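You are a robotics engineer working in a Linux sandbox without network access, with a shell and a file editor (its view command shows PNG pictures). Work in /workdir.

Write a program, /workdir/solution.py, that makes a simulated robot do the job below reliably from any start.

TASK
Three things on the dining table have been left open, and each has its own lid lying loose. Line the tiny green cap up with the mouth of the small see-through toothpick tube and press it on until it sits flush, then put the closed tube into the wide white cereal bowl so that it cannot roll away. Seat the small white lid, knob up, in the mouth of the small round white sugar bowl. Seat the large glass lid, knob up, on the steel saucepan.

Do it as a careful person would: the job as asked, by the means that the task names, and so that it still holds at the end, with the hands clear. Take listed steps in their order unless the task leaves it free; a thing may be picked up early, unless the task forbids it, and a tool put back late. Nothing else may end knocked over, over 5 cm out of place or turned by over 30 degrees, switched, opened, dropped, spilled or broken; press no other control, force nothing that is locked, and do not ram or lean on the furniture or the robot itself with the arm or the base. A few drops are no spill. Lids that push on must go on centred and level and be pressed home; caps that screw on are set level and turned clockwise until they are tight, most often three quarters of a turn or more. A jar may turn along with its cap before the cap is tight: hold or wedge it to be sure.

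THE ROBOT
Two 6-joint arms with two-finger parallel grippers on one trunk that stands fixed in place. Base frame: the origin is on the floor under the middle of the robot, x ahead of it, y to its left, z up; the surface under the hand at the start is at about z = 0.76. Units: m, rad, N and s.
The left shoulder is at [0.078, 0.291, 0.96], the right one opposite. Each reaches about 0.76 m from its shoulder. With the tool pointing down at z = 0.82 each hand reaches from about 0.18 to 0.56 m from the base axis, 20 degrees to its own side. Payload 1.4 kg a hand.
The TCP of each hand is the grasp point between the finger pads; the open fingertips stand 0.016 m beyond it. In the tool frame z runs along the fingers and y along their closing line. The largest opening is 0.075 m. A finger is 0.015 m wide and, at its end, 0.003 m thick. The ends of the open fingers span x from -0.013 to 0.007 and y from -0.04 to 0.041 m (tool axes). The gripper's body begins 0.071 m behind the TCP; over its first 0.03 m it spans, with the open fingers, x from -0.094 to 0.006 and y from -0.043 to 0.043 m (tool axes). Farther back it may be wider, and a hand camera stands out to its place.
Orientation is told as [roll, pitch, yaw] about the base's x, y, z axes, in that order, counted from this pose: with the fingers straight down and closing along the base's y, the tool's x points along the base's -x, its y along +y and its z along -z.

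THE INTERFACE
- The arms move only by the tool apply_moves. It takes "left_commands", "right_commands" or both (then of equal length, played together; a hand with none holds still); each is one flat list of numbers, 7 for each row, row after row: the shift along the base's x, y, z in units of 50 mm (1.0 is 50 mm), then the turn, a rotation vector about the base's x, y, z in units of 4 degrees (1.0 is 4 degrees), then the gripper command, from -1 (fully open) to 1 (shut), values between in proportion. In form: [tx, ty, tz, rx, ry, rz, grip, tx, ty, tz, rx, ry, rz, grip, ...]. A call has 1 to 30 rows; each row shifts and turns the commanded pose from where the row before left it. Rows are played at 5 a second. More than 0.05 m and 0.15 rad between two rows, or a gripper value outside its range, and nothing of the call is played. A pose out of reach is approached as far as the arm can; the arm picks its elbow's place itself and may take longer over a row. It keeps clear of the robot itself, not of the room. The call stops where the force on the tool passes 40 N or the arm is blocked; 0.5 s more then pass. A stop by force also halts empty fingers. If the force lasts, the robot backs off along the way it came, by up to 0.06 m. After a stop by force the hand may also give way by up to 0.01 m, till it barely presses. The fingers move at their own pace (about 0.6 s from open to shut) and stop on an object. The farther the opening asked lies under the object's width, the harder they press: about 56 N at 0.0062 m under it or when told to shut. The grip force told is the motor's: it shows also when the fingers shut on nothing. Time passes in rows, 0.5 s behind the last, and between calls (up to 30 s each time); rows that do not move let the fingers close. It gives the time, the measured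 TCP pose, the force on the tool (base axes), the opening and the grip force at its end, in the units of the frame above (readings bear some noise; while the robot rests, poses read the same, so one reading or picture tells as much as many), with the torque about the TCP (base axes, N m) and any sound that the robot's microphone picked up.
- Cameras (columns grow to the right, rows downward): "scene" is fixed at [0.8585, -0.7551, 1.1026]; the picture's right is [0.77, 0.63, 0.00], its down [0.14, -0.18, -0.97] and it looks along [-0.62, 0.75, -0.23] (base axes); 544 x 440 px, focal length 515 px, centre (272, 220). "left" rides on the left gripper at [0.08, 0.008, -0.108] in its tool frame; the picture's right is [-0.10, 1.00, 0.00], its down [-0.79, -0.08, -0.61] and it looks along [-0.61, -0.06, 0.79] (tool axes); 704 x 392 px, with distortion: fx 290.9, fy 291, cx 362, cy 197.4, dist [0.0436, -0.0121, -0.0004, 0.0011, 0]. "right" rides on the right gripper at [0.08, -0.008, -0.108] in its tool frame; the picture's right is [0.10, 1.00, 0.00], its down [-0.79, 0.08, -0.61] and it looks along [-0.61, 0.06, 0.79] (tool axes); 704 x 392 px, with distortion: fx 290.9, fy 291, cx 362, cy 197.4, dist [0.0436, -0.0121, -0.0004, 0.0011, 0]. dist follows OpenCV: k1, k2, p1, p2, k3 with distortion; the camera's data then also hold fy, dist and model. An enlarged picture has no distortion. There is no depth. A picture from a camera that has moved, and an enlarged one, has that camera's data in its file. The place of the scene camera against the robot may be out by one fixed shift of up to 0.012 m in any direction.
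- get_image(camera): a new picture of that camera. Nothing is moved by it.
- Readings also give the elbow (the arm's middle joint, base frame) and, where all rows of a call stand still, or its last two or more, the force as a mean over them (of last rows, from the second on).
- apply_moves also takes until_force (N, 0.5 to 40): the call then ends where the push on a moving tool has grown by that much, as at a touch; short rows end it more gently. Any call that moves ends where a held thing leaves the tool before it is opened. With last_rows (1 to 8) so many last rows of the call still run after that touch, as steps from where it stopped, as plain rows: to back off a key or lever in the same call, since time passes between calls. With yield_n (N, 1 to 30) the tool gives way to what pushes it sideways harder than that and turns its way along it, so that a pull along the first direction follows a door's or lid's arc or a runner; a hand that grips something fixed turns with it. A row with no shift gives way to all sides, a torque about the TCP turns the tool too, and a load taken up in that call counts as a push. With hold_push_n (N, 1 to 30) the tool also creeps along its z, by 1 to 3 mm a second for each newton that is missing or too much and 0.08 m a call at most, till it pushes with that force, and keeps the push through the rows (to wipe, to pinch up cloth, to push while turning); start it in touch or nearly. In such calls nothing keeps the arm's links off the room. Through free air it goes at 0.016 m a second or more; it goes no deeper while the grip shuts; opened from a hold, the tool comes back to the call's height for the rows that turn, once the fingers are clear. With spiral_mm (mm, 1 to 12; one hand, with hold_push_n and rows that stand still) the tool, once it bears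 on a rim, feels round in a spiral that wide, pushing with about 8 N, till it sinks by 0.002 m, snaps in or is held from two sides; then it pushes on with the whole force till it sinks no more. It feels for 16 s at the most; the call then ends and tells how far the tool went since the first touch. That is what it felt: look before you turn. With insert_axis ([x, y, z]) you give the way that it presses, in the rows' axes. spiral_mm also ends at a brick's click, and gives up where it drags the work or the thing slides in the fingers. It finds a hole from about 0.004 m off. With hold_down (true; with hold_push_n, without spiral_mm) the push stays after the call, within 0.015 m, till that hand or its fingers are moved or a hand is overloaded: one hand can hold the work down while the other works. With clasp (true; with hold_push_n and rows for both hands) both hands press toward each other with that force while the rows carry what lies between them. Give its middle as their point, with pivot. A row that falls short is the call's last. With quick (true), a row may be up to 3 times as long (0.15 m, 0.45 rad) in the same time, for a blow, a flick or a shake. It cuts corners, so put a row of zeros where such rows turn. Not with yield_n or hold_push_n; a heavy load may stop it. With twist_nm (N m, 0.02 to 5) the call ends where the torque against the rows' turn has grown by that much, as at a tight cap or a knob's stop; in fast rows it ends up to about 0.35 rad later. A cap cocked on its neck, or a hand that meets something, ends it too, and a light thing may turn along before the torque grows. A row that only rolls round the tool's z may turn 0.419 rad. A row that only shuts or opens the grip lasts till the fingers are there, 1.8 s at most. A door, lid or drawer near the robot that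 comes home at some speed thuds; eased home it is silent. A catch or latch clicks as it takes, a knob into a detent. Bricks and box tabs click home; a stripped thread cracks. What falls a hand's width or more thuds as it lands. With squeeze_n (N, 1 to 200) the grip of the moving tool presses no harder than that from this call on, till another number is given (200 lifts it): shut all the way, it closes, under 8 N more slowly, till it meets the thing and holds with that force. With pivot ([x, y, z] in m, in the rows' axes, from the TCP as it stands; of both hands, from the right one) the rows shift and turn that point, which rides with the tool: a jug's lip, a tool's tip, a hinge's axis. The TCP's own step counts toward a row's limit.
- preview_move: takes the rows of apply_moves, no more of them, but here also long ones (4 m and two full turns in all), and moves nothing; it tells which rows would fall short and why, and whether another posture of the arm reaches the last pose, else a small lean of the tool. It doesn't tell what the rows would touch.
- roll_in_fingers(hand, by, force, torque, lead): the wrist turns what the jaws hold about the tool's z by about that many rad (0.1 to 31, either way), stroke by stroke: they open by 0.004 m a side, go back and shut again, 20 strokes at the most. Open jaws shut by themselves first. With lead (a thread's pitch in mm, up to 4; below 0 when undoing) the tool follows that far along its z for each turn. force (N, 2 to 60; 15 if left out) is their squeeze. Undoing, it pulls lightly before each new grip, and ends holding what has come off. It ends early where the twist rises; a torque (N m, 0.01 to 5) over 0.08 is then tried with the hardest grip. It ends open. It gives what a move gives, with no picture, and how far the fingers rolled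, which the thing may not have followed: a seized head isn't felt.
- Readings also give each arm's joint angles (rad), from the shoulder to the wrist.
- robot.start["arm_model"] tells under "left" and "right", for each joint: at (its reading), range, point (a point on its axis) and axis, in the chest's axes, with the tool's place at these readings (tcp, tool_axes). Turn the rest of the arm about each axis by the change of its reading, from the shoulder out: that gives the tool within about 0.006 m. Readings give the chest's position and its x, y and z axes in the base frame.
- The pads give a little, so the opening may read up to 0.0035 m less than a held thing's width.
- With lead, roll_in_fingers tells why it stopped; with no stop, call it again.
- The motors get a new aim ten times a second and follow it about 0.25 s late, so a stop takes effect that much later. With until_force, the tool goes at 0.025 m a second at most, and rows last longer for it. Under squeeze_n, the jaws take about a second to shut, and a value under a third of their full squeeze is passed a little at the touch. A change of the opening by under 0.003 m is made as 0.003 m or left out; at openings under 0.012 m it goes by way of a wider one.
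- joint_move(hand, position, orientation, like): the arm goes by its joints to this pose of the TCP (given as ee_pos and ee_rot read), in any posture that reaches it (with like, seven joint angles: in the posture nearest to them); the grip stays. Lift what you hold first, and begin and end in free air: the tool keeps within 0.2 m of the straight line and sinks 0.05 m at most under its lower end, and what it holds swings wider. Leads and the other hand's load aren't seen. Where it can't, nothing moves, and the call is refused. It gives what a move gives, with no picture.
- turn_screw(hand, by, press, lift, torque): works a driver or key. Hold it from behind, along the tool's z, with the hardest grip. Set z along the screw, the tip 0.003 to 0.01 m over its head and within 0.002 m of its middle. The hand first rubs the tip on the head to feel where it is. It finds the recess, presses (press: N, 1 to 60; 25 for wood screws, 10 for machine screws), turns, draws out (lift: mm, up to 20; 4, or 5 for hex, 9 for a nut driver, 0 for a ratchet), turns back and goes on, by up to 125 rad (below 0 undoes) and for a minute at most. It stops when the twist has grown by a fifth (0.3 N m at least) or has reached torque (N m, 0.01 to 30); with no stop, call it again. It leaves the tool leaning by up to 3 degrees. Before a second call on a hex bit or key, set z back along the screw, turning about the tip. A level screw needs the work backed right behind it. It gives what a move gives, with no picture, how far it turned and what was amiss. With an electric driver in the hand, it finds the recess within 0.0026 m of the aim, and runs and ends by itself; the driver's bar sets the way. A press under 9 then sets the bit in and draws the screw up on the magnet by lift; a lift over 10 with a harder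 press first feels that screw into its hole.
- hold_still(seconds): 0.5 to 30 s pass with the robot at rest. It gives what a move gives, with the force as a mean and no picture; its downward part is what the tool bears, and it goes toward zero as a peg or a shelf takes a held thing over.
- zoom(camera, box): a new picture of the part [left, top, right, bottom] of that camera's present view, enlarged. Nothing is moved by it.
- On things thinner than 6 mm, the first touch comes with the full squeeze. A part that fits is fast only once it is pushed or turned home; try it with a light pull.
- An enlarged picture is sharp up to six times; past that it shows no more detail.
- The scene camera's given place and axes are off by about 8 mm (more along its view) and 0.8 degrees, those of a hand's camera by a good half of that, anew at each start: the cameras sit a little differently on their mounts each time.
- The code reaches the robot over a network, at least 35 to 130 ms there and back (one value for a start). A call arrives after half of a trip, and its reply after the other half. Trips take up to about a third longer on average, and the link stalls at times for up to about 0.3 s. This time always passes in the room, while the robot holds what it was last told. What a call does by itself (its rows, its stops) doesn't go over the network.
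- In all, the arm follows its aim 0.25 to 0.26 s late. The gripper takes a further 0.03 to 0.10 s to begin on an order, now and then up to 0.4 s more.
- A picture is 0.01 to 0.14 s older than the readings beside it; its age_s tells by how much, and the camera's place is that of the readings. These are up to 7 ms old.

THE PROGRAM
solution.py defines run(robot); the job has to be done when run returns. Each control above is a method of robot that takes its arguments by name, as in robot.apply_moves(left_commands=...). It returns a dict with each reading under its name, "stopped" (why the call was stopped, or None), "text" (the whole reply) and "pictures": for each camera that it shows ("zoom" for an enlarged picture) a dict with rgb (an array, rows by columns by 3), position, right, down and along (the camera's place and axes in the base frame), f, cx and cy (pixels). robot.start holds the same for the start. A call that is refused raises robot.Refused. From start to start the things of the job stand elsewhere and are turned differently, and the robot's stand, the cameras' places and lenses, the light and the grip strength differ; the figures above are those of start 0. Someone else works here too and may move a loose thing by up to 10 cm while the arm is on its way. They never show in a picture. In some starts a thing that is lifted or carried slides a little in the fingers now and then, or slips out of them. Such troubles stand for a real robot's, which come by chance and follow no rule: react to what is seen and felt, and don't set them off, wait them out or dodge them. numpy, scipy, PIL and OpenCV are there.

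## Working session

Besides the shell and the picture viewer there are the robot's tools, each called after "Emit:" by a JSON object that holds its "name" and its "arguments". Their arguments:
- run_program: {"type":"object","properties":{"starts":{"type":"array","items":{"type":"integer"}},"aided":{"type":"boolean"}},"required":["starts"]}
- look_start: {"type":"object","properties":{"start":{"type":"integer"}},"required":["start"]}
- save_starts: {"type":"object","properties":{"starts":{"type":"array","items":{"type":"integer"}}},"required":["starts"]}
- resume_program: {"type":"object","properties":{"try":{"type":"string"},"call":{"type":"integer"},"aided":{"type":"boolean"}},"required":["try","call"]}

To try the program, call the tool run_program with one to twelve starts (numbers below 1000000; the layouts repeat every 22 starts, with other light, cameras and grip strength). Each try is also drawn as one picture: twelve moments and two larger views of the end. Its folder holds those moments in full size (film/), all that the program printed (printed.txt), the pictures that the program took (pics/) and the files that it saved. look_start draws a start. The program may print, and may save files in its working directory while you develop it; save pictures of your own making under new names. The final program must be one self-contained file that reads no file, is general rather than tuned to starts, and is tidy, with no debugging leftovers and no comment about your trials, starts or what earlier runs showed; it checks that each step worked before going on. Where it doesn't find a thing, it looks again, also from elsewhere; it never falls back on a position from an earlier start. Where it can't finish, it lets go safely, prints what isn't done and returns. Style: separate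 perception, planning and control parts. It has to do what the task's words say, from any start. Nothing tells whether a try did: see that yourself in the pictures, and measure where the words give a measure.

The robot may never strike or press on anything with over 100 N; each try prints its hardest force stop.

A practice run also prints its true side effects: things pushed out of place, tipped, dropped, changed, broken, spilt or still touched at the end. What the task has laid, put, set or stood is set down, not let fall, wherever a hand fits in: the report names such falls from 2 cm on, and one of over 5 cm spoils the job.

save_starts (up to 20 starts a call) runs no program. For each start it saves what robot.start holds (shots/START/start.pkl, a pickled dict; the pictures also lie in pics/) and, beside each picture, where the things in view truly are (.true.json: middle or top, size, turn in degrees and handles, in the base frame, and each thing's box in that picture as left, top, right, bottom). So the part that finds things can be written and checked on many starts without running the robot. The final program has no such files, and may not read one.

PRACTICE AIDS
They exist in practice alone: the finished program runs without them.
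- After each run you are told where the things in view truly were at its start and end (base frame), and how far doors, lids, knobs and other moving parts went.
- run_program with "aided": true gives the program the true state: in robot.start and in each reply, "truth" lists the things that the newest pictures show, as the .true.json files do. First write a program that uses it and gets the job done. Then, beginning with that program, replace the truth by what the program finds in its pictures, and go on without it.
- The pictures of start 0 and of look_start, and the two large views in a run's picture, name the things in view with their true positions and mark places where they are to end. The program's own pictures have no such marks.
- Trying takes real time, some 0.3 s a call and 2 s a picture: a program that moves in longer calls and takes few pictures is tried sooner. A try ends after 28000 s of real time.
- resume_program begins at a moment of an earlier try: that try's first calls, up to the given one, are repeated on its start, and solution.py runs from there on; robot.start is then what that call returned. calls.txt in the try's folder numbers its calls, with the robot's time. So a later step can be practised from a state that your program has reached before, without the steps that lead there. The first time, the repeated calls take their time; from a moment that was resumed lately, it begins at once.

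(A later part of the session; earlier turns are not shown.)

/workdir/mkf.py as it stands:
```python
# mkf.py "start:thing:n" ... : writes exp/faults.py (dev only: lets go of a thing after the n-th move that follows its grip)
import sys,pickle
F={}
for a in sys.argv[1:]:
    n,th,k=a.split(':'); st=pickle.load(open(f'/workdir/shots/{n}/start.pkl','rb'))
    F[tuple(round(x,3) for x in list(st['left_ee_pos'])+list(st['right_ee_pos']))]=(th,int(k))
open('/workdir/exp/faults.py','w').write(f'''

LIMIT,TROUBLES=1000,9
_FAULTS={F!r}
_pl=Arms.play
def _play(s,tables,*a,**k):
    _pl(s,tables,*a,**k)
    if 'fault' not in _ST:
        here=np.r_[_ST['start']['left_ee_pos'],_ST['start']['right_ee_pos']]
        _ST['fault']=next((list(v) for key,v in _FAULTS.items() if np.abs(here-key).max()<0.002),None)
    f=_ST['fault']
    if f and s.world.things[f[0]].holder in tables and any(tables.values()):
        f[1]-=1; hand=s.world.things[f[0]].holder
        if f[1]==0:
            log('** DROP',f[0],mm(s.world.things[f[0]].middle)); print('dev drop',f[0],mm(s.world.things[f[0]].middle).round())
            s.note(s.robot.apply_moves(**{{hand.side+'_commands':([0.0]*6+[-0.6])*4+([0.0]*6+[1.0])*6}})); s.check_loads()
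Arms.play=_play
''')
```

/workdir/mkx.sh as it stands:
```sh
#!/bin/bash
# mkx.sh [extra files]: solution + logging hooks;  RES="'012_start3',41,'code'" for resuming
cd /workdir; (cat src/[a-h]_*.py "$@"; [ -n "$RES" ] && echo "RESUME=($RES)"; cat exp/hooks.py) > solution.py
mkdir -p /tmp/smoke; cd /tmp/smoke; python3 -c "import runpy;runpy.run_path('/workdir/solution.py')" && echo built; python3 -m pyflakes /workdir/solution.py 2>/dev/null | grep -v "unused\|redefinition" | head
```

```bash
cd /workdir && cat src/f_plan.py; cat lg sm; cat ed.py
```

```text
# ---------------------------------------------------------------------------------------------------------------------
# Planning
# ---------------------------------------------------------------------------------------------------------------------

CLUTTER_TOP = TABLE + 0.115
TURNS = np.array([pose(rotation([0, 0, angle]), np.zeros(3)) for angle in np.arange(0, 360, 7.5) * DEG])
SEATS = {"sugar lid": 57.9 * MM, "glass lid": 83 * MM}

# How a thing is taken: the leans that suit its use (degrees, the best first), the gripped point along its axis, how far
# beyond the TCP that point lies at the least, the thing's width there, and the squeeze (N).
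Grip = namedtuple("Grip", "leans station depth width squeeze")
GRIPS = {
    "tube": Grip((120, 110, 130, 100, 138), 11 * MM, 8 * MM, 20 * MM, 35),
    "cap": Grip((20, 30, 40, 50, 60, 75, 90), 11.5 * MM, 8 * MM, 22 * MM, 35),
    "closed tube": Grip((20, 35, 50, 65, 90, -90, 115, -115, -65), 46 * MM, 8 * MM, 22 * MM, 35),
    "sugar lid": Grip((15, 25, 35, 42, 49, 56, 63), 31.5 * MM, 8.5 * MM, 19 * MM, 30),
    "glass lid": Grip((15, 25, 35, 42, 49, 56, 63), 53 * MM, 2 * MM, 40 * MM, 55),
}
ANY_LEAN = range(-170, 181, 10)
SPREAD = 22 * MM
CAP_TILT = 27 * DEG

Grasp = namedtuple("Grasp", "hand local pose merit")


def hold(lean, station, depth):
    """A thing's pose in the tool frame. Its axis runs across the closing line and leans by `lean` from pointing at the
    wrist, away from the camera; the point `station` along it lies between the pads, `depth` beyond the TCP."""
    R = rotation([0, np.pi + lean, 0])
    return pose(R, np.array([-1.5 * MM, 0, depth]) - R[:, 2] * station)


def tool_for(place, local, near):
    """The tool pose that has a round thing, held as `local`, at `place`; of all turns about its axis, that nearest to `near`."""
    turn = inverse(place) @ near @ local
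    return place @ pose(rotation([0, 0, np.arctan2(turn[1, 0] - turn[0, 1], turn[0, 0] + turn[1, 1])]), np.zeros(3)) @ inverse(local)


def clearance(points, things):
    """The least gap, up to 0.04 m, between each set of points and the things or the robot's plate."""
    gaps = [thing.shape.gap(apply(inverse(thing.pose), points)) for thing in things]
    return np.minimum(np.min(gaps + [(points - PLATE.max(axis=0)).max(axis=-1)], axis=(0, -1)), 0.04)


def first_fitting(merits, fits, batch=40, most=4000):
    """The index of the greatest finite merit among those that pass the costly test `fits`, or None."""
    order = np.argsort(-merits)[:min(most, np.isfinite(merits).sum())]
    for first in range(0, len(order), batch):
        passed = order[first:first + batch][fits(order[first:first + batch])]
        if len(passed):
            return passed[0]


class Planner:
    """Chooses grasps, places and ways from what the world knows. A method returns None where there is no choice."""

    def __init__(self, world):
        self.world, self.mishaps = world, []

    def note_mishap(self):
        self.mishaps += [hand.pose for hand in self.world.hands.values()]

    def wariness(self, poses):
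        """How many attempts have gone wrong near each of these tool poses, so that the next one can differ."""
        mishaps = np.reshape(self.mishaps, (-1, 4, 4))
        near = np.linalg.norm(poses[..., None, :3, 3] - mishaps[:, :3, 3], axis=-1) < 0.1
        alike = np.einsum("...ij,kij->...k", poses[..., :3, :3], mishaps[:, :3, :3]) > 1 + 2 * np.cos(20 * DEG)
        return (near & alike).sum(axis=-1)

    def standing(self, *but):
        return [thing for thing in self.world.things.values() if thing.known and not thing.holder and thing not in but]

    def load(self, hand):
        """Points on the hand and on what it holds, in the tool frame."""
        held = [apply(thing.local, thing.shape.surface()) for thing in self.world.held_by(hand)]
        return np.vstack([Gripper.surface(hand.opening)] + held)

    def room(self, poses, opening, *but):
        """How freely an empty hand fits at these tool poses (m): the fingers' ends may come nearer than the rest."""
        points = Gripper.surface(opening)
        ends = points[:, 2] > -0.012
        placed, things = carried(poses, points), self.standing(*but)
        return np.min([placed[..., ends, 2].min(axis=-1) - TABLE + 6 * MM, placed[..., ~ends, 2].min(axis=-1) - TABLE,
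                       clearance(placed[..., ends, :], things) + 3 * MM, clearance(placed[..., ~ends, :], things)], axis=0)

    def free_floor(self, point, *but):
        """How far (m) the table under a point is free of things."""
        return min([np.linalg.norm((point - thing.middle)[:2]) - thing.shape.radius for thing in self.standing(*but)] + [1.0])

    def room_round(self, poses, thing):
        """How freely a hand that is open round a thing fits at these tool poses and on its way back (m)."""
        return np.min([self.room(T, GRIPS[thing.name].width + SPREAD, thing) for T in (poses, ahead(poses, -0.035))], axis=0)

    def ease(self, hand, poses, thing):
        """How easily a hand can be at these tool poses, open round the thing and with it in view, and draw back from
        there; -inf where it can't."""
        margin = np.min([hand.margin(T) for T in (poses, ahead(poses, -0.06), raised(poses, 0.04))], axis=0)
        slope, ease = np.abs(poses[:, 2, 1]), np.full(len(poses), -np.inf)
        kept = (margin > 0) & (slope < 0.3)
        if kept.any():
            poses, margin, slope = poses[kept], margin[kept], slope[kept]
            sight = carried(poses, np.linspace(hand.mount[:3, 3], UP * 0.03, 24))
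            room, past_plate = self.room_round(poses, thing), clearance(sight, [])
            past_things = clearance(sight[:, :-4], self.standing(thing))
            merit = (np.minimum(margin, 0.4) + 0.1 * margin - slope + 15 * np.minimum(room, 0.02) + 8 * (past_plate - 0.04)
                     + 20 * np.minimum(past_things - 0.015, 0) - 0.15 * self.wariness(poses))
            ease[kept] = np.where((room > 7.5 * MM) & (past_plate > 0.015), merit, -np.inf)
        return ease

    def still_good(self, grasp, thing, place):
        """Whether a grasp holds good now that the thing is, or is to be, at `place`."""
        now = tool_for(place, grasp.local, grasp.pose)
        step = difference(now, grasp.pose)
        return bool(np.linalg.norm(step[:3]) < 0.025 and np.linalg.norm(step[3:]) < 20 * DEG
                    and grasp.hand.margin(now) > -0.03 and self.room_round(now[None], thing)[0] > 6 * MM)

    def easiest(self, hand, thing, place, local):
        """The easiest way to have the thing, held as `local`, at `place`."""
        poses = place @ TURNS @ inverse(local)
        ease = self.ease(hand, poses, thing)
        return Grasp(hand, local, poses[ease.argmax()], ease.max())

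    def grasp(self, thing, hands, target=None, leans=None, place=None):
        """The best grasp of a thing (lying at `place`) with one of the hands, such that it can be set down at `target`."""
        grip, found = GRIPS[thing.name], []
        for hand, (rank, lean) in itertools.product(hands, enumerate(leans or grip.leans)):
            for depth in grip.depth + np.array([0, 1.5, 3]) * MM:
                grasp = self.easiest(hand, thing, thing.pose if place is None else place, hold(lean * DEG, grip.station, depth))
                merit = grasp.merit
                if target is not None and np.isfinite(merit):
                    merit = min(merit, self.easiest(hand, thing, target, grasp.local).merit)
                if np.isfinite(merit):
                    found.append(grasp._replace(merit=merit - (0 if leans else 0.03 * rank) - 40 * (depth - grip.depth)))
                    break
        return max(found, key=lambda grasp: grasp.merit, default=None)

    def pair_hands(self, tube, cap):
        """Which hand is to take the tube; the other takes the cap."""
        def merit(thing, hand):
            grasp = self.grasp(thing, [hand])
            return grasp.merit if grasp else -9

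        if tube.holder or cap.holder:
            return tube.holder or self.world.other(cap.holder)
        return max(self.world.hands.values(), key=lambda hand: merit(tube, hand) + merit(cap, self.world.other(hand))
                   + hand.sign * (tube.middle[1] - cap.middle[1]))

    def meeting(self, tube, cap):
        """The tool poses at which the hands have the cap, tilted, some way before the tube's mouth, low over a free part
        of the table. The joints have room there until the cap is home, the hands are well apart, and the two cameras
        watch from different sides."""
        toward = cap.holder.sign
        axes = [level_direction(toward * heading * DEG) * np.cos(rise * DEG) + UP * np.sin(rise * DEG)
                for heading in (50, 70, 90, 110, 130) for rise in (10, 20, 32, 45)]
        mouths = [np.array([x, y, TABLE + z]) for x in np.arange(0.40, 0.57, 0.04) for y in np.arange(-0.12, 0.13, 0.04)
                  for z in (0.06, 0.08, 0.1, 0.13, 0.16)]
        places = np.array([ahead(along_axis(mouth, axis), -tube.shape.height) for mouth in mouths for axis in axes])
        turns, tilt = TURNS[::2], turned(np.eye(4), rotation([0, -CAP_TILT, 0]), cap.local[:3, 3])
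        holding, home, tilted, before = (turns @ inverse(tube.local), ahead(turns, CAP_HOME) @ inverse(cap.local),
                                         *(ahead(turns, tube.shape.height + gap) @ inverse(cap.local) @ tilt for gap in (0, 0.045)))
        body, surface = np.vstack(Gripper.hulls(0.022)[-4:]), Gripper.surface(0.022)

        def score(hand, tools):
            poses = places[:, None] @ tools
            lowest = (poses[..., 2, :3] @ body.T).min(axis=-1) + poses[..., 2, 3]
            return np.minimum(hand.margin(poses), 0.55) - 9 * (lowest < TABLE + 0.02)

        against = inverse(holding[0]) @ np.array([home, tilted])
        apart = Gripper.gap(carried(against, surface[surface[:, 2] < -0.02]), 0.022).min(axis=(0, 2))
        pairing = 0.25 * np.sqrt(1 - np.minimum(against[0, :, 1, 1] ** 2, 1)) + 20 * np.minimum(apart - 0.03, 0)
        between = (np.arange(len(turns)) - np.arange(len(turns))[:, None]) % len(turns)
        first = score(tube.holder, holding)[:, :, None]
        second = np.minimum(score(cap.holder, home), score(cap.holder, tilted))[:, None]
        wary = self.wariness(places[:, None] @ holding)[:, :, None] + self.wariness(places[:, None] @ tilted)[:, None]
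        least = np.minimum(first, second)
        total = np.where(least > 0.1, least + 0.2 * (first + second) + pairing[between] - 0.1 * wary, -np.inf)
        i, j = np.divmod(total.reshape(len(places), -1).argmax(axis=1), len(turns))
        poses = places[:, None] @ np.stack([holding[i], before[j], tilted[j], home[j]], axis=1)
        centres = np.repeat(mouths, len(axes), axis=0)
        floor = np.repeat([min(self.free_floor(mouth), 0.07) for mouth in mouths], len(axes))
        way = np.linalg.norm(centres - (tube.middle + cap.middle) / 2, axis=1)
        merits = total.max(axis=(1, 2)) - 2.5 * centres[:, 2] + 6 * floor - 0.7 * way
        best = first_fitting(merits, lambda k: self.room(poses[k], 0.04).min(axis=1) > 0.02)
        return None if best is None else poses[best, :2]

    def bedding(self, hand, local, tube, bowl):
        """The tool pose that has the tube, held as `local`, lowest in the bowl."""
        heading = heading_of(bowl.middle[:2] - hand.kinematics.base)
        axes = np.array([tool_axes(heading + turn * DEG, tilt * DEG, spin * DEG) for turn in range(-30, 31, 15)
                         for tilt in range(0, 86, 5) for spin in range(-90, 91, 15)])
        axes = axes[np.abs(axes[:, 2, 1]) < 0.45]
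        spots = np.array([(back, height) for back in np.arange(-0.008, 0.045, 0.008) for height in np.arange(0.021, 0.066, 0.003)])
        back, height = np.repeat(spots, len(axes), axis=0).T
        poses = np.tile(np.eye(4), (len(back), 1, 1))
        poses[:, :3, :3] = np.tile(axes, (len(spots), 1, 1))
        poses[:, :3, 3] = (bowl.pose[:3, 3] - back[:, None] * level_direction(heading) + height[:, None] * UP
                           - poses[:, :3, :3] @ apply(local, tube.shape.middle))
        margin = np.minimum(hand.margin(poses), hand.margin(raised(poses, 0.07)))
        merits = 0.02 * np.minimum(margin, 0.3) - height - 0.05 * np.abs(back) - 0.008 * np.abs(poses[:, 2, 1])
        merits -= 0.005 * self.wariness(poses)
        merits[margin < 0] = -np.inf
        surface = apply(local, tube.shape.surface())

        def fits(k):
            placed = carried(poses[k], surface)
            passed = (clearance(placed, [bowl]) > 1.5 * MM) & (placed[..., 2].min(axis=1) > TABLE + VESSEL_FLOOR)
            for lift in (0, 0.02, 0.05):
                if passed.any():
                    passed[passed] = self.room(raised(poses[k][passed], lift), 0.036) > 7 * MM
            return passed

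        best = first_fitting(merits, fits, 200, 60000)
        return None if best is None else poses[best]

    def beds(self, thing, hands):
        """Poses on free parts of the table, nearest first, at which a thing can be let go, each with the pose that it
        then comes to rest in: a small thing tips onto its side from a slant."""
        shape = thing.shape
        spots = [np.array([x, y, TABLE]) for x in np.arange(0.37 + shape.radius, 0.6, 0.03) for y in np.arange(-0.3, 0.31, 0.03)]
        spots = [spot for spot in spots if self.free_floor(spot, thing) > shape.radius + 0.035
                 and any(hand.sign * spot[1] > -0.07 for hand in hands)]
        spots.sort(key=lambda spot: np.linalg.norm(spot - thing.middle) + thing.small * 1.5 * np.linalg.norm(spot - [0.46, 0, TABLE]))
        for slants, spot in itertools.product(([0], [-18, 18]), spots[:12:3]):
            def standing_on_spot(R):
                return pose(R, spot + UP * shape.resting_height(R) - R @ shape.middle)

            yield [(raised(standing_on_spot(rotation(np.cross(R[:, 2], UP) * slant * DEG) @ R), 1.5 * MM), standing_on_spot(R))
                   for R in thing.kind.rests for slant in slants if not slant or abs(R[2, 2]) < 0.5]

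    def better_bed(self, thing, hands):
        """Where one of the hands could lay a thing anew that can't be gripped for its use as it lies."""
        leans = [lean for lean in ANY_LEAN if self.grasp(thing, hands, leans=[lean])]
        for release, rest in itertools.chain(*self.beds(thing, hands)):
            if leans and self.grasp(thing, hands, release, leans) and self.grasp(thing, self.world.hands.values(), place=rest):
                return release

    def resting_place(self, thing):
        """A tool pose that has a held thing on a free part of the table, lying so that it is easy to take again."""
        choices = []
        for beds in self.beds(thing, [thing.holder]):
            for release, rest in beds:
                way = self.easiest(thing.holder, thing, release, thing.local)
                if np.isfinite(way.merit):
                    again = self.grasp(thing, self.world.hands.values(), place=rest)
                    choices.append((way.merit + (again.merit if again else -9), way.pose))
            if choices and max(merit for merit, _ in choices) > 0:
                break
        return max(choices, key=lambda choice: choice[0])[1] if choices else None

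    def viewpoint(self, hand, point, distance, size):
        """A near tool pose whose camera has a thing of this size at the point in free view."""
        heading = heading_of(point[:2] - hand.kinematics.base)
        axes = np.array([tool_axes(heading + turn * DEG, tilt * DEG, spin * DEG) for turn in range(-90, 91, 15)
                         for tilt in range(0, 61, 10) for spin in range(-60, 61, 30)])
        sight = axes @ unit([-0.45, 0, 1])
        poses = np.array([pose(R, point - distance * way - R @ hand.mount[:3, 3]) for R, way in zip(axes, sight)])
        steps = np.array([difference(T, hand.pose) for T in poses])
        merits = -np.linalg.norm(steps[:, :3], axis=1) - 0.1 * np.linalg.norm(steps[:, 3:], axis=1) - 0.15 * sight[:, 2]
        merits -= 0.1 * self.wariness(poses)
        merits[hand.margin(poses) < 0.03] = -np.inf

        def fits(k):
            lines = point - sight[k, None] * np.linspace(size, distance, 30)[:, None]
            return (self.room(poses[k], hand.opening) > 0.025) & (clearance(lines, self.standing()) > 0.012)

        best = first_fitting(merits, fits)
        return None if best is None else poses[best]

    def lookouts(self):
        """Hands and tool poses whose cameras cover the table's work area between them."""
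        views = [(0.38, 0.20, 1.04, -15, 20), (0.29, 0.28, 1.0, 0, 0), (0.47, 0.11, 1.0, -35, 20), (0.42, 0.33, 1.04, 5, 20),
                 (0.30, 0.12, 1.0, -20, 3), (0.52, 0.26, 1.02, -10, 30)]
        return [(hand, pose(tool_axes(hand.sign * heading * DEG, tilt * DEG), [x, hand.sign * y, z]))
                for x, y, z, heading, tilt in views for hand in self.world.hands.values()]

    def nearest_hand(self, thing):
        return min(self.world.hands.values(), key=lambda hand: np.linalg.norm(thing.middle[:2] - hand.kinematics.base))

    def parking(self, hand):
        return pose(tool_axes(0, 15 * DEG), [0.34, hand.sign * 0.33, 1.02])

    def out_of_way(self, hand, work):
        """Where a hand is to wait while the other goes to the tool pose `work`; None if it can stay."""
        def aside(T):
            return hand.sign * (T[..., 1, 3] - work[1, 3])

        if not self.world.held_by(hand):
            return self.parking(hand) if aside(hand.pose) < 0.26 else None
        if aside(hand.pose) > 0.15:
            return None
        base, now = hand.kinematics.base, hand.pose[:3, 3]
        shifts = np.array(list(itertools.product((0, -0.05, -0.1), hand.sign * np.arange(0.02, 0.4, 0.02), (0, 0.03, 0.06, 0.1))))
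        poses = np.array([advanced(hand.pose, np.r_[shift, 0, 0, heading_of((now + shift)[:2] - base) - heading_of(now[:2] - base)])
                          for shift in shifts])
        merits = np.array([3 * min(self.free_floor(T[:3, 3]), 0.04) - 2 * max(0.38 - T[0, 3], 0) for T in poses])
        merits -= np.linalg.norm(shifts, axis=1) + shifts[:, 2]
        merits[(aside(poses) < 0.16) | (hand.margin(poses) < 0.03)] = -np.inf
        best = first_fitting(merits, lambda k: clearance(carried(poses[k], self.load(hand)), self.standing()) > 0.025)
        return self.parking(hand) if best is None else poses[best]

    def route(self, hand, goal):
        """Tool poses that lead up, across and down to the goal. A load crosses no higher than it has to."""
        points, things = self.load(hand), self.standing()

        def lowest(T):
            return apply(T, points)[:, 2].min()

        all_known = all(thing.sure for thing in self.world.things.values() if not thing.small)
        floor = np.clip(lowest(goal), TABLE + 0.028, CLUTTER_TOP) if self.world.held_by(hand) and all_known else CLUTTER_TOP
        for level in floor + np.arange(0, 0.13, 0.015):
            first, last = (raised(T, max(0.0, level - lowest(T))) for T in (hand.pose, goal))
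            across = hand.kinematics.sweep(first, last)
            swept = carried(np.array([first] + across), points).reshape(-1, 3)
            if swept[:, 2].min() > floor - 0.008 and clearance(swept, things) > 0.018:
                break
        return [first] + across + [goal]


#!/bin/bash
# lg run [grep pattern] [width] [from call] [to call]: condensed log
d=$(ls -d /workdir/runs/*$1 2>/dev/null | tail -1); [ -z "$d" ] && d=$(ls -d /workdir/runs/*$1* | tail -1)
sed -e "s/\[\"[a-z]* joints allow[^\"]*\"\]//" -e 's/  */ /g' -e 's/\[ /[/g' -e 's/-0\. /0 /g' -e 's/\.\([] ]\)/\1/g' $d/log.txt | awk -v a=${4:-0} -v b=${5:-9999} '{n=substr($1,2)+0} n>=a&&n<=b' | grep -E "${2:-.}" | cut -c1-${3:-200}
#!/bin/bash
# sm RUN: one summary line (+troubles) per start
for d in /workdir/runs/$1_*; do b=$(basename $d); echo "$b $(grep -E 'END' $d/log.txt | cut -c1-40) hooks:$(grep -c '>> hook' $d/log.txt)/$(grep -c 'rim' $d/log.txt) gap:$(grep cap_gap $d/log.txt | sed 's/.*-> //' | tr -d '\n')"; /workdir/lg $b "TROUBLE|Trace|Error|LIMIT|seated.*False|REFUSED" 130 | head -${2:-6}; done
def sub(f,a,b,n=1):
    f='/workdir/src/'+[x for x in __import__('os').listdir('/workdir/src') if x.startswith(f+'_')][0]
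    s=open(f).read(); assert s.count(a)>=1,(f,a[:80]); assert n!=1 or s.count(a)==1,('many',f,a[:80]); open(f,'w').write(s.replace(a,b))
def span(f,a,z,b):
    """replace from a up to (not including) z"""
    f='/workdir/src/'+[x for x in __import__('os').listdir('/workdir/src') if x.startswith(f+'_')][0]
    s=open(f).read(); assert s.count(a)==1,(f,a,s.count(a)); i=s.index(a); j=s.index(z,i+1) if z else len(s); open(f,'w').write(s[:i]+b+s[j:])
```

```bash
cd /workdir && ls runs | tr '\n' ' '; echo; python3 mkf.py 27:cap:5 "28:sugar lid:2" "29:glass lid:2" "30:sugar lid:4" "31:glass lid:4" "32:closed tube:3" && ./mkx.sh exp/faults.py
```

```text
003_start0 004_start1 004_start2 004_start6 004_start9 005_start2 006_start17 007_start17 007_start2 008_start17 009_start17 010_start17 011_start1 011_start11 011_start18 011_start19 011_start21 011_start26 011_start3 011_start34 011_start36 011_start5 011_start8 011_start9 012_start17 013_start17 013_start3 014_start0 014_start1 014_start17 014_start2 014_start3 014_start5 015_start5 016_start3 016_start5 017_start5 018_start10 018_start11 018_start12 018_start13 018_start14 018_start4 018_start6 018_start7 018_start8 018_start9 019_start1 019_start13 019_start15 019_start16 019_start17 019_start18 019_start19 019_start2 019_start20 019_start21 020_start13 020_start19 020_start22 020_start23 020_start24 020_start25 020_start26 020_start27 020_start28 020_start29 
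built
```

Emit:
{"name": "run_program", "arguments": {"starts": [13,27,28,29,30,31,32,35], "aided": true}}

```text
start 13: the program ran to its end; ended at 282 s after 158 calls; force stops 0; side effects: none; picture: runs/021_start13/film.png
truly, at the start (base frame, m): sugar bowl lid middle [0.393, -0.291, 0.778], turned 173.0 degrees; sugar bowl middle [0.556, -0.285, 0.792], turned 123.0 degrees; toothpick tube middle [0.425, -0.101, 0.77], turned 90.0 degrees; cereal bowl middle [0.53, -0.11, 0.794], turned 90.0 degrees; saucepan lid middle [0.252, 0.089, 0.789], turned -175.0 degrees; saucepan middle [0.53, 0.213, 0.809], turned 90.0 degrees; lid middle [0.4, -0.01, 0.769], turned 90.0 degrees
truly, at the end (base frame, m): sugar bowl lid middle [0.557, -0.284, 0.836], turned -127.0 degrees; sugar bowl middle [0.556, -0.285, 0.792], turned 123.0 degrees; toothpick tube middle [0.529, -0.109, 0.779], turned 52.0 degrees; cereal bowl middle [0.53, -0.11, 0.794], turned 90.0 degrees; saucepan lid middle [0.53, 0.129, 0.875], turned -93.0 degrees; saucepan middle [0.53, 0.213, 0.809], turned 90.0 degrees; lid middle [0.513, -0.096, 0.779], turned 52.0 degrees
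All done.

start 27: the program ran to its end; ended at 387 s after 181 calls; force stops 0; side effects: none; picture: runs/021_start27/film.png
truly, at the start (base frame, m): sugar bowl lid middle [0.437, -0.338, 0.778], turned 15.0 degrees; sugar bowl middle [0.661, -0.392, 0.792], turned -10.0 degrees; toothpick tube middle [0.525, -0.101, 0.77], turned 90.0 degrees; cereal bowl middle [0.648, -0.099, 0.794], turned -180.0 degrees; saucepan lid middle [0.372, 0.094, 0.789], turned 180.0 degrees; saucepan middle [0.63, 0.213, 0.809], turned 90.0 degrees; lid middle [0.5, -0.01, 0.769], turned 90.0 degrees
truly, at the end (base frame, m): sugar bowl lid middle [0.662, -0.392, 0.836], turned 68.0 degrees; sugar bowl middle [0.661, -0.392, 0.792], turned -10.0 degrees; toothpick tube middle [0.478, -0.006, 0.77], turned 120.0 degrees; cereal bowl middle [0.648, -0.099, 0.794], turned -180.0 degrees; saucepan lid middle [0.632, 0.13, 0.876], turned -105.0 degrees; saucepan middle [0.631, 0.213, 0.809], turned 90.0 degrees; pot holder middle [0.909, -0.487, 0.769]; bag of snacks middle [0.904, -0.104, 0.792]; red cloth middle [0.792, 0.451, 0.773], its own corners [[0.843, 0.321, 0.763], [0.869, 0.469, 0.766], [0.849, 0.543, 0.783], [0.734, 0.349, 0.781]], 51% lying open; bag of rolls middle [0.948, -0.28, 0.79]
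dev drop cap [438. -62. 827.]
Trouble: the cap slipped out of the fingers
Trouble: no way to grip the cap
Trouble: no way to grip the cap
Trouble: no way to grip the cap
Trouble: no way to grip the cap
Trouble: no way to grip the cap
Trouble: no way to grip the cap
Trouble: no way to grip the cap
Trouble: the glass lid doesn't sit right
Trouble: the fingers didn't get round the glass lid
dev limit

start 28: the program ran to its end; ended at 426 s after 231 calls; force stops 0; side effects: none; picture: runs/021_start28/film.png
truly, at the start (base frame, m): sugar bowl lid middle [0.35, -0.129, 0.778], turned 102.0 degrees; sugar bowl middle [0.563, -0.239, 0.792], turned 132.0 degrees; toothpick tube middle [0.475, 0.049, 0.77], turned 90.0 degrees; cereal bowl middle [0.58, 0.04, 0.794], turned 90.0 degrees; saucepan lid middle [0.332, 0.264, 0.789], turned -6.0 degrees; saucepan middle [0.58, 0.363, 0.809], turned 90.0 degrees; lid middle [0.45, 0.14, 0.769], turned 90.0 degrees
truly, at the end (base frame, m): sugar bowl lid middle [0.564, -0.239, 0.836], turned -180.0 degrees; sugar bowl middle [0.563, -0.239, 0.792], turned 132.0 degrees; toothpick tube middle [0.579, 0.039, 0.779], turned 35.0 degrees; cereal bowl middle [0.58, 0.04, 0.794], turned 90.0 degrees; saucepan lid middle [0.581, 0.279, 0.876], turned 45.0 degrees; saucepan middle [0.58, 0.363, 0.809], turned 90.0 degrees; lid middle [0.567, 0.056, 0.779], turned 35.0 degrees; lid middle [0.55, -0.705, 0.997], turned 90.0 degrees
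Trouble: the sugar lid can't be made out from close by
dev drop sugar lid [ 578. -227.  874.]
Trouble: the sugar lid slipped out of the fingers
All done.

start 29: the program ran to its end; ended at 1001 s after 315 calls; force stops 0; side effects: none; picture: runs/021_start29/film.png
truly, at the start (base frame, m): sugar bowl lid middle [0.418, -0.12, 0.778], turned 4.0 degrees; sugar bowl middle [0.651, -0.185, 0.792], turned 135.0 degrees; toothpick tube middle [0.525, 0.049, 0.77], turned 90.0 degrees; cereal bowl middle [0.63, 0.04, 0.794], turned 90.0 degrees; saucepan lid middle [0.379, 0.284, 0.789], turned 104.0 degrees; saucepan middle [0.63, 0.363, 0.809], turned 90.0 degrees; lid middle [0.5, 0.14, 0.769], turned 90.0 degrees; lid middle [0.6, -0.705, 0.997], turned 90.0 degrees; orange flask middle [0.6, -0.705, 0.884], turned 90.0 degrees
truly, at the end (base frame, m): sugar bowl lid middle [0.652, -0.185, 0.836], turned 37.0 degrees; sugar bowl middle [0.651, -0.185, 0.792], turned 135.0 degrees; toothpick tube middle [0.635, 0.034, 0.793], turned 82.0 degrees; cereal bowl middle [0.63, 0.04, 0.794], turned 90.0 degrees; saucepan lid middle [0.616, 0.277, 0.879], turned 52.0 degrees; saucepan middle [0.63, 0.363, 0.809], turned 90.0 degrees; lid middle [0.635, 0.034, 0.813], turned 70.0 degrees
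Trouble: stopped in row 10 (right hand): the arm was blocked; the commanded pose is now the measured one
dev drop glass lid [636. 265. 905.]
Trouble: the glass lid isn't where it was
Trouble: the glass lid slipped out of the fingers
Trouble: the glass lid can't be made out from close by
Trouble: the glass lid can't be made out from close by
Trouble: the glass lid can't be made out from close by
Trouble: the glass lid can't be made out from close by
dev limit

start 30: the program ran to its end; ended at 318 s after 163 calls; force stops 0; side effects: none; picture: runs/021_start30/film.png
truly, at the start (base frame, m): sugar bowl lid middle [0.457, -0.198, 0.778], turned -171.0 degrees; sugar bowl middle [0.667, -0.328, 0.792], turned 10.0 degrees; toothpick tube middle [0.525, -0.101, 0.77], turned 90.0 degrees; cereal bowl middle [0.638, -0.113, 0.794], turned -90.0 degrees; saucepan lid middle [0.381, 0.18, 0.789], turned 112.0 degrees; saucepan middle [0.63, 0.213, 0.809], turned 90.0 degrees; lid middle [0.5, -0.01, 0.769], turned 90.0 degrees
truly, at the end (base frame, m): sugar bowl lid middle [0.667, -0.328, 0.836], turned 131.0 degrees; sugar bowl middle [0.667, -0.328, 0.792], turned 10.0 degrees; toothpick tube middle [0.636, -0.115, 0.779], turned 56.0 degrees; cereal bowl middle [0.638, -0.113, 0.794], turned -90.0 degrees; saucepan lid middle [0.632, 0.129, 0.876], turned 172.0 degrees; saucepan middle [0.63, 0.213, 0.809], turned 90.0 degrees; lid middle [0.619, -0.103, 0.779], turned 57.0 degrees
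Trouble: the sugar lid isn't where it was
dev drop sugar lid [ 653. -332.  854.]
Trouble: the sugar lid slipped out of the fingers
All done.

start 31: the program ran to its end; ended at 362 s after 184 calls; force stops 0; side effects: none; picture: runs/021_start31/film.png
truly, at the start (base frame, m): sugar bowl lid middle [0.494, -0.305, 0.778], turned 127.0 degrees; sugar bowl middle [0.619, -0.325, 0.792], turned 108.0 degrees; toothpick tube middle [0.525, -0.051, 0.77], turned 90.0 degrees; cereal bowl middle [0.655, -0.083, 0.794], turned -81.0 degrees; saucepan lid middle [0.363, 0.161, 0.789], turned 78.0 degrees; saucepan middle [0.63, 0.263, 0.809], turned 90.0 degrees; lid middle [0.5, 0.04, 0.769], turned 90.0 degrees
truly, at the end (base frame, m): sugar bowl lid middle [0.62, -0.325, 0.836], turned 70.0 degrees; sugar bowl middle [0.619, -0.325, 0.792], turned 109.0 degrees; toothpick tube middle [0.653, -0.083, 0.779], turned 57.0 degrees; cereal bowl middle [0.655, -0.083, 0.794], turned -81.0 degrees; saucepan lid middle [0.631, 0.18, 0.875], turned 145.0 degrees; saucepan middle [0.63, 0.264, 0.809], turned 90.0 degrees
Trouble: the sugar lid isn't where it was
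dev drop glass lid [631. 178. 890.]
Trouble: the glass lid slipped out of the fingers
All done.

start 32: the program ran to its end; ended at 283 s after 154 calls; force stops 0; side effects: none; picture: runs/021_start32/film.png
truly, at the start (base frame, m): sugar bowl lid middle [0.404, -0.082, 0.778], turned 28.0 degrees; sugar bowl middle [0.605, -0.079, 0.792], turned -4.0 degrees; toothpick tube middle [0.475, 0.099, 0.77], turned 90.0 degrees; cereal bowl middle [0.611, 0.101, 0.794], turned -92.0 degrees; saucepan lid middle [0.35, 0.395, 0.789], turned 69.0 degrees; saucepan middle [0.58, 0.413, 0.809], turned 90.0 degrees; lid middle [0.45, 0.19, 0.769], turned 90.0 degrees; lid middle [0.55, -0.655, 0.997], turned 90.0 degrees; orange flask middle [0.55, -0.655, 0.884], turned 90.0 degrees
truly, at the end (base frame, m): sugar bowl lid middle [0.606, -0.078, 0.836], turned 57.0 degrees; sugar bowl middle [0.605, -0.079, 0.792], turned -4.0 degrees; toothpick tube middle [0.62, 0.096, 0.793], turned 99.0 degrees; cereal bowl middle [0.611, 0.101, 0.794], turned -92.0 degrees; saucepan lid middle [0.58, 0.328, 0.876], turned 2.0 degrees; saucepan middle [0.58, 0.413, 0.809], turned 90.0 degrees; lid middle [0.55, -0.655, 0.997], turned 90.0 degrees; orange flask middle [0.55, -0.655, 0.884], turned 90.0 degrees; lid middle [0.62, 0.096, 0.813], turned 85.0 degrees
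dev drop closed tube [609.  98. 809.]
Trouble: the closed tube slipped out of the fingers
All done.

start 35: the program ran to its end; ended at 276 s after 167 calls; force stops 0; side effects: none; picture: runs/021_start35/film.png
truly, at the start (base frame, m): sugar bowl lid middle [0.393, -0.291, 0.778], turned 173.0 degrees; sugar bowl middle [0.556, -0.285, 0.792], turned 123.0 degrees; toothpick tube middle [0.425, -0.101, 0.77], turned 90.0 degrees; cereal bowl middle [0.53, -0.11, 0.794], turned 90.0 degrees; saucepan lid middle [0.252, 0.089, 0.789], turned -175.0 degrees; saucepan middle [0.53, 0.213, 0.809], turned 90.0 degrees; lid middle [0.4, -0.01, 0.769], turned 90.0 degrees
truly, at the end (base frame, m): sugar bowl lid middle [0.557, -0.285, 0.836], turned -127.0 degrees; sugar bowl middle [0.556, -0.285, 0.792], turned 123.0 degrees; toothpick tube middle [0.53, -0.109, 0.779], turned 65.0 degrees; cereal bowl middle [0.53, -0.11, 0.794], turned 90.0 degrees; saucepan lid middle [0.53, 0.129, 0.876], turned -92.0 degrees; saucepan middle [0.53, 0.213, 0.809], turned 90.0 degrees; lid middle [0.512, -0.1, 0.779], turned 65.0 degrees
All done.
```

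```bash
cd /workdir && ./sm 021 12; ./lg 021_start27 "DROP|TROUBLE|>>|propose|accept|==" 190 | sed -n '/DROP/,$p' | head -70
```

```text
021_start13 [158 281.7] END pics 59 cpu 80 hooks:1/4 gap:0.0003 
021_start27 [180 385.3] END pics 72 cpu 151 hooks:0/0 gap:
[50 106.0] !! TROUBLE in line_up the cap slipped out of the fingers
[71 149.9] !! TROUBLE in pick no way to grip the cap
[78 156.0] !! TROUBLE in pick no way to grip the cap
[81 171.7] !! TROUBLE in pick no way to grip the cap
[84 180.0] !! TROUBLE in pick no way to grip the cap
[87 190.7] !! TROUBLE in pick no way to grip the cap
[90 196.5] !! TROUBLE in pick no way to grip the cap
[93 205.7] !! TROUBLE in pick no way to grip the cap
[164 351.6] == seated glass lid False [-9.1 1.1 -1.1] 1.0
[164 351.6] !! TROUBLE in seat_lid the glass lid doesn't sit right
[164 351.6] == seated glass lid False [-9.1 1.1 -1.1] 1.0
[180 385.3] !! TROUBLE in close_in the fingers didn't get round the glass lid
021_start28 [231 422.7] END pics 88 cpu 137 hooks:1/4 gap:0.0013 0.0011 
[125 248.3] !! TROUBLE in pick the sugar lid can't be made out from close by
[146 290.7] !! TROUBLE in seat_lid the sugar lid slipped out of the fingers
[149 296.2] == seated sugar lid False [-3.2 1.5 5.5] 8.7
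021_start29 [314 1001.4] END pics 157 cpu 586 hooks:2/9 gap:0.0006 
[62 112.8] !! TROUBLE in press_together stopped in row 10 (right hand): the arm was blocked; the commanded pose is now the measure
[181 333.1] !! TROUBLE in seat_lid the glass lid isn't where it was
[182 354.4] !! TROUBLE in seat_lid the glass lid slipped out of the fingers
[193 401.6] == seated glass lid False [-11.2 -1.8 2.5] 1.2
[219 523.5] !! TROUBLE in pick the glass lid can't be made out from close by
[225 564.6] == seated glass lid False [-11.4 -1.6 3.1] 1.3
[251 671.5] !! TROUBLE in pick the glass lid can't be made out from close by
[251 671.5] == seated glass lid False [-11.5 -1.6 3.2] 1.4
[277 792.8] !! TROUBLE in pick the glass lid can't be made out from close by
[287 850.4] == seated glass lid False [-10.3 -6.2 3.4] 1.3
[313 981.7] !! TROUBLE in pick the glass lid can't be made out from close by
[314 1001.4] DEV LIMIT
021_start30 [163 316.1] END pics 64 cpu 94 hooks:1/4 gap:0.0004 
[93 176.8] !! TROUBLE in close_in the sugar lid isn't where it was
[121 246.0] !! TROUBLE in seat_lid the sugar lid slipped out of the fingers
021_start31 [184 357.4] END pics 70 cpu 124 hooks:1/4 gap:0.0012 0.0012 
[113 206.1] !! TROUBLE in close_in the sugar lid isn't where it was
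[177 334.9] !! TROUBLE in seat_lid the glass lid slipped out of the fingers
021_start32 [154 280.2] END pics 63 cpu 75 hooks:1/4 gap:0.0007 
[73 153.0] !! TROUBLE in lower the closed tube slipped out of the fingers
021_start35 [167 275.9] END pics 60 cpu 68 hooks:1/4 gap:0.0005 
[49 101.4] ** DROP cap [437.6 -61.8 826.7]
[50 106.0] !! TROUBLE in line_up the cap slipped out of the fingers
[50 106.0] >> stow_tube closed tube cereal bowl
[50 106.0] >> fetch_both
[50 106.0] >> locate tube cap
[50 106.0] >> look_at cap 0.2600 tube cap
[50 106.0] == viewpoint left [0.441 -0.064 0.771] -> T[406 -74 896]z[0.15 -0.08 -0.98] 
[55 116.2] #54 propose l cap OK f1725 q[0.49] c0.41 at [563 89 771]
[58 121.5] #60 propose l cap OK f1774 q[0.36] c1.00 at [845 540 771]
[59 121.5] #61 propose l cap OK f1740 q[0.8] c1.00 at [540 86 771]
[59 121.5] #62 _accept l cap OK f1740 q[0.8] c1.00 at [540 86 771] ax [-0.96 0.29 0 ] err [-8.5 7.4 0.2]
[59 121.5] >> locate cap
[59 121.5] >> put_down right
[59 121.5] == resting_place tube -> T[454 -10 780]z[0.44 0.25 -0.87] 
[69 146.8] == lower right T[454 -10 780]z[0.44 0.25 -0.87] -> True 
[69 146.8] >> let_go right 0.0420 0.0030 0.0698
[71 149.9] >> pick cap [left,right] range(-170, 181, 10)
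[71 149.9] >> locate cap
[71 149.9] !! TROUBLE in pick no way to grip the cap
[71 149.9] >> stow_tube closed tube cereal bowl
[71 149.9] >> fetch_both
[71 149.9] >> locate tube cap
[71 149.9] >> look_at tube 0.2600 tube cap
[71 149.9] == viewpoint right [0.472 0 0.771] -> T[426 -20 893]z[0.14 0.1 -0.98] 
[75 156.0] #68 propose r tube MISS f1763 q[0.33 0.31] c0.39 1.2s
[76 156.0] #69 propose r tube OK f1546 q[0.47] c0.49 at [877 -226 771] 2.0s
[77 156.0] #70 propose r tube OK f1061 q[0.7] c1.00 at [471 -2 771] 2.2s
[77 156.0] #71 _accept r tube OK f1061 q[0.7] c1.00 at [470 -2 771] ax [0.87 0.5 0 ] err [-7.6 3.5 0.8]
[78 156.0] #72 propose r cap OK f1748 q[0.84] c1.00 at [540 84 771] 1.1s
[78 156.0] #73 _accept r cap OK f1748 q[0.84] c1.00 at [540 84 771] ax [-0.96 0.29 0 ] err [-8.3 4.8 0.2]
[78 156.0] >> locate cap
[78 156.0] >> pick cap [left,right] range(-170, 181, 10)
[78 156.0] >> locate cap
[78 156.0] !! TROUBLE in pick no way to grip the cap
[78 156.0] >> stow_tube closed tube cereal bowl
[78 156.0] >> fetch_both
[78 156.0] >> locate tube cap
[78 156.0] >> look_at cap 0.2600 tube cap
[78 156.0] == viewpoint right [0.54 0.084 0.771] -> T[490 34 883]z[0.2 0.28 -0.94] 
[81 171.7] #77 propose r cap OK f1733 q[0.85] c1.00 at [540 83 771] 1.2s
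[81 171.7] #78 _accept r cap OK f1733 q[0.85] c1.00 at [540 84 771] ax [-0.96 0.29 0 ] err [-8 4.5 0.2]
[81 171.7] >> locate cap
[81 171.7] >> pick cap [left,right] range(-170, 181, 10)
[81 171.7] >> locate cap
[81 171.7] !! TROUBLE in pick no way to grip the cap
[81 171.7] >> stow_tube closed tube cereal bowl
[81 171.7] >> fetch_both
[81 171.7] >> locate tube cap
[81 171.7] >> look_at cap 0.2600 tube cap
[81 171.7] == viewpoint right [0.54 0.084 0.771] -> T[488 41 885]z[0.31 0.14 -0.94] 
[84 180.0] #81 propose r cap OK f1733 q[0.85] c1.00 at [540 84 771] 1.2s
[84 180.0] #82 _accept r cap OK f1733 q[0.85] c1.00 at [540 83 771] ax [-0.96 0.29 0 ] err [-8 4.4 0.2]
[84 180.0] >> locate cap
[84 180.0] >> pick cap [left,right] range(-170, 181, 10)
[84 180.0] >> locate cap
[84 180.0] !! TROUBLE in pick no way to grip the cap
[84 180.0] >> stow_tube closed tube cereal bowl
[84 180.0] >> fetch_both
[84 180.0] >> locate tube cap
[84 180.0] >> look_at cap 0.2600 tube cap
[84 180.0] == viewpoint right [0.54 0.083 0.771] -> T[516 20 885]z[0.2 0.28 -0.94] 
[87 190.7] #85 propose r cap OK f1735 q[0.84] c0.89 at [540 83 771] 1.3s
[87 190.7] #86 _accept r cap OK f1735 q[0.84] c0.89 at [540 83 771] ax [-0.96 0.29 0 ] err [-8.4 3.9 0.2]
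[87 190.7] >> locate cap
[87 190.7] >> pick cap [left,right] range(-170, 181, 10)
[87 190.7] >> locate cap
[87 190.7] !! TROUBLE in pick no way to grip the cap
[87 190.7] >> stow_tube closed tube cereal bowl
[87 190.7] >> fetch_both
[87 190.7] >> locate tube cap
```

```bash
cd /workdir && ./lg 021_start27 . 200 132 181
```

```text
[132 290.2] mv l3 [373 126 878] F[0 0 1] o61.9 
[133 291.9] mv l5 [371 109 841] F[0 1 2] o61.9 off [-1.4 -1.6 0 ] 0.5
[134 291.9] #120 track l glass lid OK f527 q[0.7 0.7] c0.75 in [-0.8 -0.8 0.3] 0.1 at [364 97 789] err [-8.3 3.3 -0.2]
[135 293.7] mv l3 [370 98 826] F[0 1 2] o61.9 off [-1.5 -0.1 -1.2] 0.3
[136 293.7] #121 track l glass lid OK f471 q[0.69 0.69] c0.78 in [-0.2 -0.1 0.3] 0.0 at [364 97 789] err [-8.3 3.3 -0.2]
[137 295.5] mv l3 [368 91 816] F[-3 2 1] o61.9 off [-3 1.2 -2.1] 0.6
[138 296.7] mv l3 [374 89 820] F[1 0 -2] o61.9 off [2.2 -0.7 1.3] 0.5
[139 297.9] mv l3 [372 90 819] F[0 0 2] o61.9 off [0.6 0.2 0.1] 0.3
[140 297.9] #122 track l glass lid OK f431 q[0.66 0.66] c0.78 in [0 -0.5 0 ] 0.1 at [364 97 789] err [-8.3 3.3 -0.2] 4.3s
[141 303.8] mv l3 [370 90 818] F[0 0 1] o40.0 {'squeeze_n': 55} 
[142 305.8] mv l7 [371 90 845] F[0 0 -7] o40.0 off [0.8 0.2 -0.7] 0.8
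[143 305.8] #123 track l glass lid OK f431 q[0.67 0.67] c0.74 in [0.1 1.3 0.2] 0.2 at [364 97 816] ax [-0.01 0.01 1 ] err [-7.8 3.2 0.9] 4.7s
[143 305.8] >> locate saucepan
[144 317.4] mv l30 [625 121 947] F[-6 2 -4] o40.0 off [-1.2 -1.6 2 ] 0.6
[145 317.4] #124 track l cereal bowl OK f291 q[0.81 0.81] c0.64 in [8.5 0.8 1.9] 0.4 at [641 -92 794] err [-7.4 6.8 -0.2]
[145 317.4] #125 track l saucepan OK f291 q[0.83] c0.36 in [-0.2 0.2 0.6] 0.1 at [620 136 806] err [-10 5.6 -3.1]
[145 317.4] #126 track l sugar bowl OK f291 q[0.63 0.63] c0.23 in [1.3 -0.2 0.2] 0.0 at [657 -384 793] err [-4.1 8.1 0.8] 1.8s
[146 317.4] #127 track l glass lid OK f435 q[0.67 0.67] c0.74 in [0 0 0.1] 0.1 at [617 128 908] ax [0 0.01 1 ] err [-9.8 4.8 -2.1] 4.8s
[146 317.4] #128 track l saucepan OK f435 q[0.76] c0.36 in [-0.1 -0.1 0.3] 0.0 at [620 136 806] err [-9.9 5.6 -3.1]
[147 326.1] mv l3 [628 127 938] F[3 -2 0] o40.0 off [-0.2 -1.5 1.7] 0.5
[148 326.1] #129 track l glass lid OK f436 q[0.67 0.67] c0.74 in [0 0 0] 0.0 at [620 134 899] ax [-0.01 0 1 ] err [-9.6 6.2 -1.7] 2.7s
[148 326.1] #130 track l saucepan OK f436 q[0.76 0.76] c0.37 in [0.7 0.3 0 ] 0.1 at [620 136 806] err [-10 5.7 -3.1]
[149 330.2] mv l2 [628 129 930] F[2 -1 -2] o40.0 off [0 0.3 0.6] 0.5
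[150 330.2] #131 track l glass lid OK f436 q[0.67 0.67] c0.74 in [0 0 0] 0.0 at [621 136 892] ax [-0.01 0 1 ] err [-10.3 5 -2.5] 2.5s
[150 330.2] #132 track l saucepan OK f436 q[0.76] c0.37 in [-0.2 0.1 0 ] 0.1 at [620 136 806] err [-10 5.7 -3.1]
[151 334.0] mv l2 [628 130 923] F[-2 1 -2] o40.0 off [-0.5 1.5 -1.9] 0.1
[152 335.0] mv l2 [627 127 922] F[1 -1 -1] o40.0 off [-1.2 -1.1 -0.7] 0.2
[153 336.1] mv l2 [628 130 920] F[-8 2 -4] o40.0 off [-0.3 2.2 -2.1] 0.5
[154 337.1] mv l2 [628 127 920] F[-6 2 -4] o40.0 off [-0.1 -0.4 -0.7] 0.3
[155 338.4] mv l3 [628 129 914] F[1 -1 -1] o40.0 off [0 1.3 -2.7] 0.1
[156 339.8] mv l4 [628 127 912] F[1 -1 1] o40.0 off [0.8 -0.4 3.5] 0.5
[157 341.0] mv l3 [629 128 911] F[-4 1 2] o40.0 off [1.8 0.1 6.8] 0.8
[158 342.5] mv l4 [629 127 912] F[4 -2 2] o40.0 
[158 342.5] == lower left T[617 136 897]z[0.64 -0.17 -0.75] -> True 
[158 342.5] >> let_go left 0.0620 0.0040 0.0698
[159 343.9] mv l3 [628 128 908] F[4 -1 1] o62.2 
[160 346.1] mv l8 [594 137 977] F[2 0 -2] o62.2 off [-0.8 0.2 -2.4] 0.3
[160 346.1] >> look_at glass lid 0.2893
[160 346.1] == viewpoint left [0.621 0.135 0.873] -> T[514 157 988]z[0.48 -0.14 -0.87] 
[161 347.9] mv l3 [593 137 978] F[4 -1 0] o75.0 
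[162 351.6] mv l15 [526 150 1003] F[6 -1 1] o75.0 off [1.2 1.4 3.6] 1.0
[163 351.6] #133 track l cereal bowl OK f291 q[0.86] c1.00 in [-0.9 0 -0.6] 0.1 at [641 -92 794] err [-7.4 6.7 -0.2]
[163 351.6] #134 track l saucepan OK f291 q[0.63 0.61] c0.26 in [2.7 5.6 9.3] 0.3 at [630 134 806] err [-1.5 4.1 -3.1] 1.9s
[163 351.6] #135 track l glass lid OK f291 q[0.69 0.68] c1.00 in [-0.3 -1.3 -0.2] 0.3 at [621 136 872] err [-11 5.5 -4.2]
[163 351.6] #136 track l sugar bowl OK f291 q[0.7 0.7] c0.66 in [0.1 -1 -1.9] 0.1 at [657 -384 793] err [-4.3 8.4 0.9]
[163 351.6] #137 track l sugar lid OK f291 q[0.77 0.77] c0.52 in [-3.7 0.8 1.5] 0.0 at [658 -387 835] ax [0.02 0 1 ] err [-3.6 5.1 -1.1]
[164 351.6] #138 track l glass lid OK f741 q[0.73] c0.99 in [-0.2 0 0 ] 0.2 at [621 135 872] err [-10.9 5.4 -4.2]
[164 351.6] == seated glass lid False [-9.1 1.1 -1.1] 1.0
[164 351.6] !! TROUBLE in seat_lid the glass lid doesn't sit right
[164 351.6] >> seat_lid glass lid saucepan
[164 351.6] >> locate glass lid saucepan
[164 351.6] == seated glass lid False [-9.1 1.1 -1.1] 1.0
[164 351.6] >> locate glass lid
[164 351.6] >> pick glass lid [left,right] 
[164 351.6] >> locate glass lid
[165 358.3] mv l15 [594 134 971] F[-1 0 2] o75.0 off [-2.1 -1.6 -2.3] 0.7
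[166 358.3] #139 track l cereal bowl OK f291 q[0.85] c1.00 in [2.9 -1.8 0.1] 0.2 at [641 -92 794] err [-7.4 6.9 -0.2]
[166 358.3] #140 track l glass lid OK f291 q[0.69 0.69] c0.63 in [1.1 0.7 0.1] 0.1 at [621 135 872] err [-10.8 5.3 -3.7]
[166 358.3] #141 track l sugar bowl OK f291 q[0.74] c0.33 in [-0.4 0.7 0.4] 0.1 at [657 -384 793] err [-3.6 8.1 0.9]
[166 358.3] #142 track l sugar lid OK f291 q[0.8 0.8] c0.26 in [0.5 -0.2 -0.1] 0.2 at [659 -387 835] ax [0.02 0 1 ] err [-2.7 5.2 -1.1]
[167 358.3] #143 track l glass lid OK f621 q[0.71] c0.63 in [0 -0.1 0.1] 0.0 at [621 135 872] err [-10.6 5.2 -3.5]
[167 358.3] >> close_in left glass lid T[34 0 41]z[-0.67 0 -0.74] T[618 136 896]z[0.65 -0.18 -0.74]
[168 360.9] mv l3 [594 134 971] F[-3 1 0] o61.9 
[169 362.5] mv l5 [609 135 931] F[2 -1 2] o61.9 off [-1.3 1.4 -2.5] 0.5
[170 362.5] #144 track l glass lid OK f542 q[0.68 0.68] c0.79 in [1 -0.3 0.1] 0.1 at [622 135 872] err [-10.5 5.3 -3.5] 4.2s
[171 368.2] mv l3 [622 132 917] F[-8 2 -2] o61.9 off [-0.3 1 -2.8] 0.4
[172 368.2] #145 track l glass lid OK f476 q[0.63 0.63] c0.79 in [0.1 0.3 0 ] 0.0 at [622 135 872] err [-10.5 5.2 -3.5] 4.2s
[173 373.8] mv l3 [629 129 910] F[-7 1 0] o61.9 off [-1.5 0.5 -1.3] 0.2
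[174 374.8] mv l2 [631 128 913] F[-6 1 -2] o61.9 off [1.4 -0.2 1.2] 0.4
[175 375.9] mv l2 [628 128 908] F[3 -2 1] o61.9 off [-1.9 0.4 -3.7] 0.5
[176 375.9] #146 track l glass lid OK f440 q[0.63 0.63] c0.81 in [-0.3 0 0.1] 0.0 at [622 135 872] err [-10.4 5.2 -3.5] 4.3s
[177 381.8] mv l4 [628 128 909] F[2 0 -1] o61.9 off [-2.4 0.3 -2 ] 0.5
[178 382.8] mv l2 [632 126 916] F[7 -2 -1] o61.9 off [2.1 -1.2 4.4] 0.8
[179 384.3] mv l4 [629 129 909] F[-3 2 0] o61.9 off [-1.3 1.5 -2.8] 0.4
[180 385.3] mv l2 [628 128 908] F[-6 2 -1] o61.9 off [-2.2 0.4 -3.4] 0.6
[180 385.3] !! TROUBLE in close_in the fingers didn't get round the glass lid
[180 385.3] >> seat_lid glass lid saucepan
[180 385.3] >> locate glass lid saucepan
[180 385.3] == seated glass lid False [-10.4 1.6 -0.4] 0.8
[180 385.3] >> locate glass lid
[180 385.3] >> pick glass lid [left,right] 
[180 385.3] >> locate glass lid
[180 385.3] DEV LIMIT
[180 385.3] END pics 72 cpu 151
```

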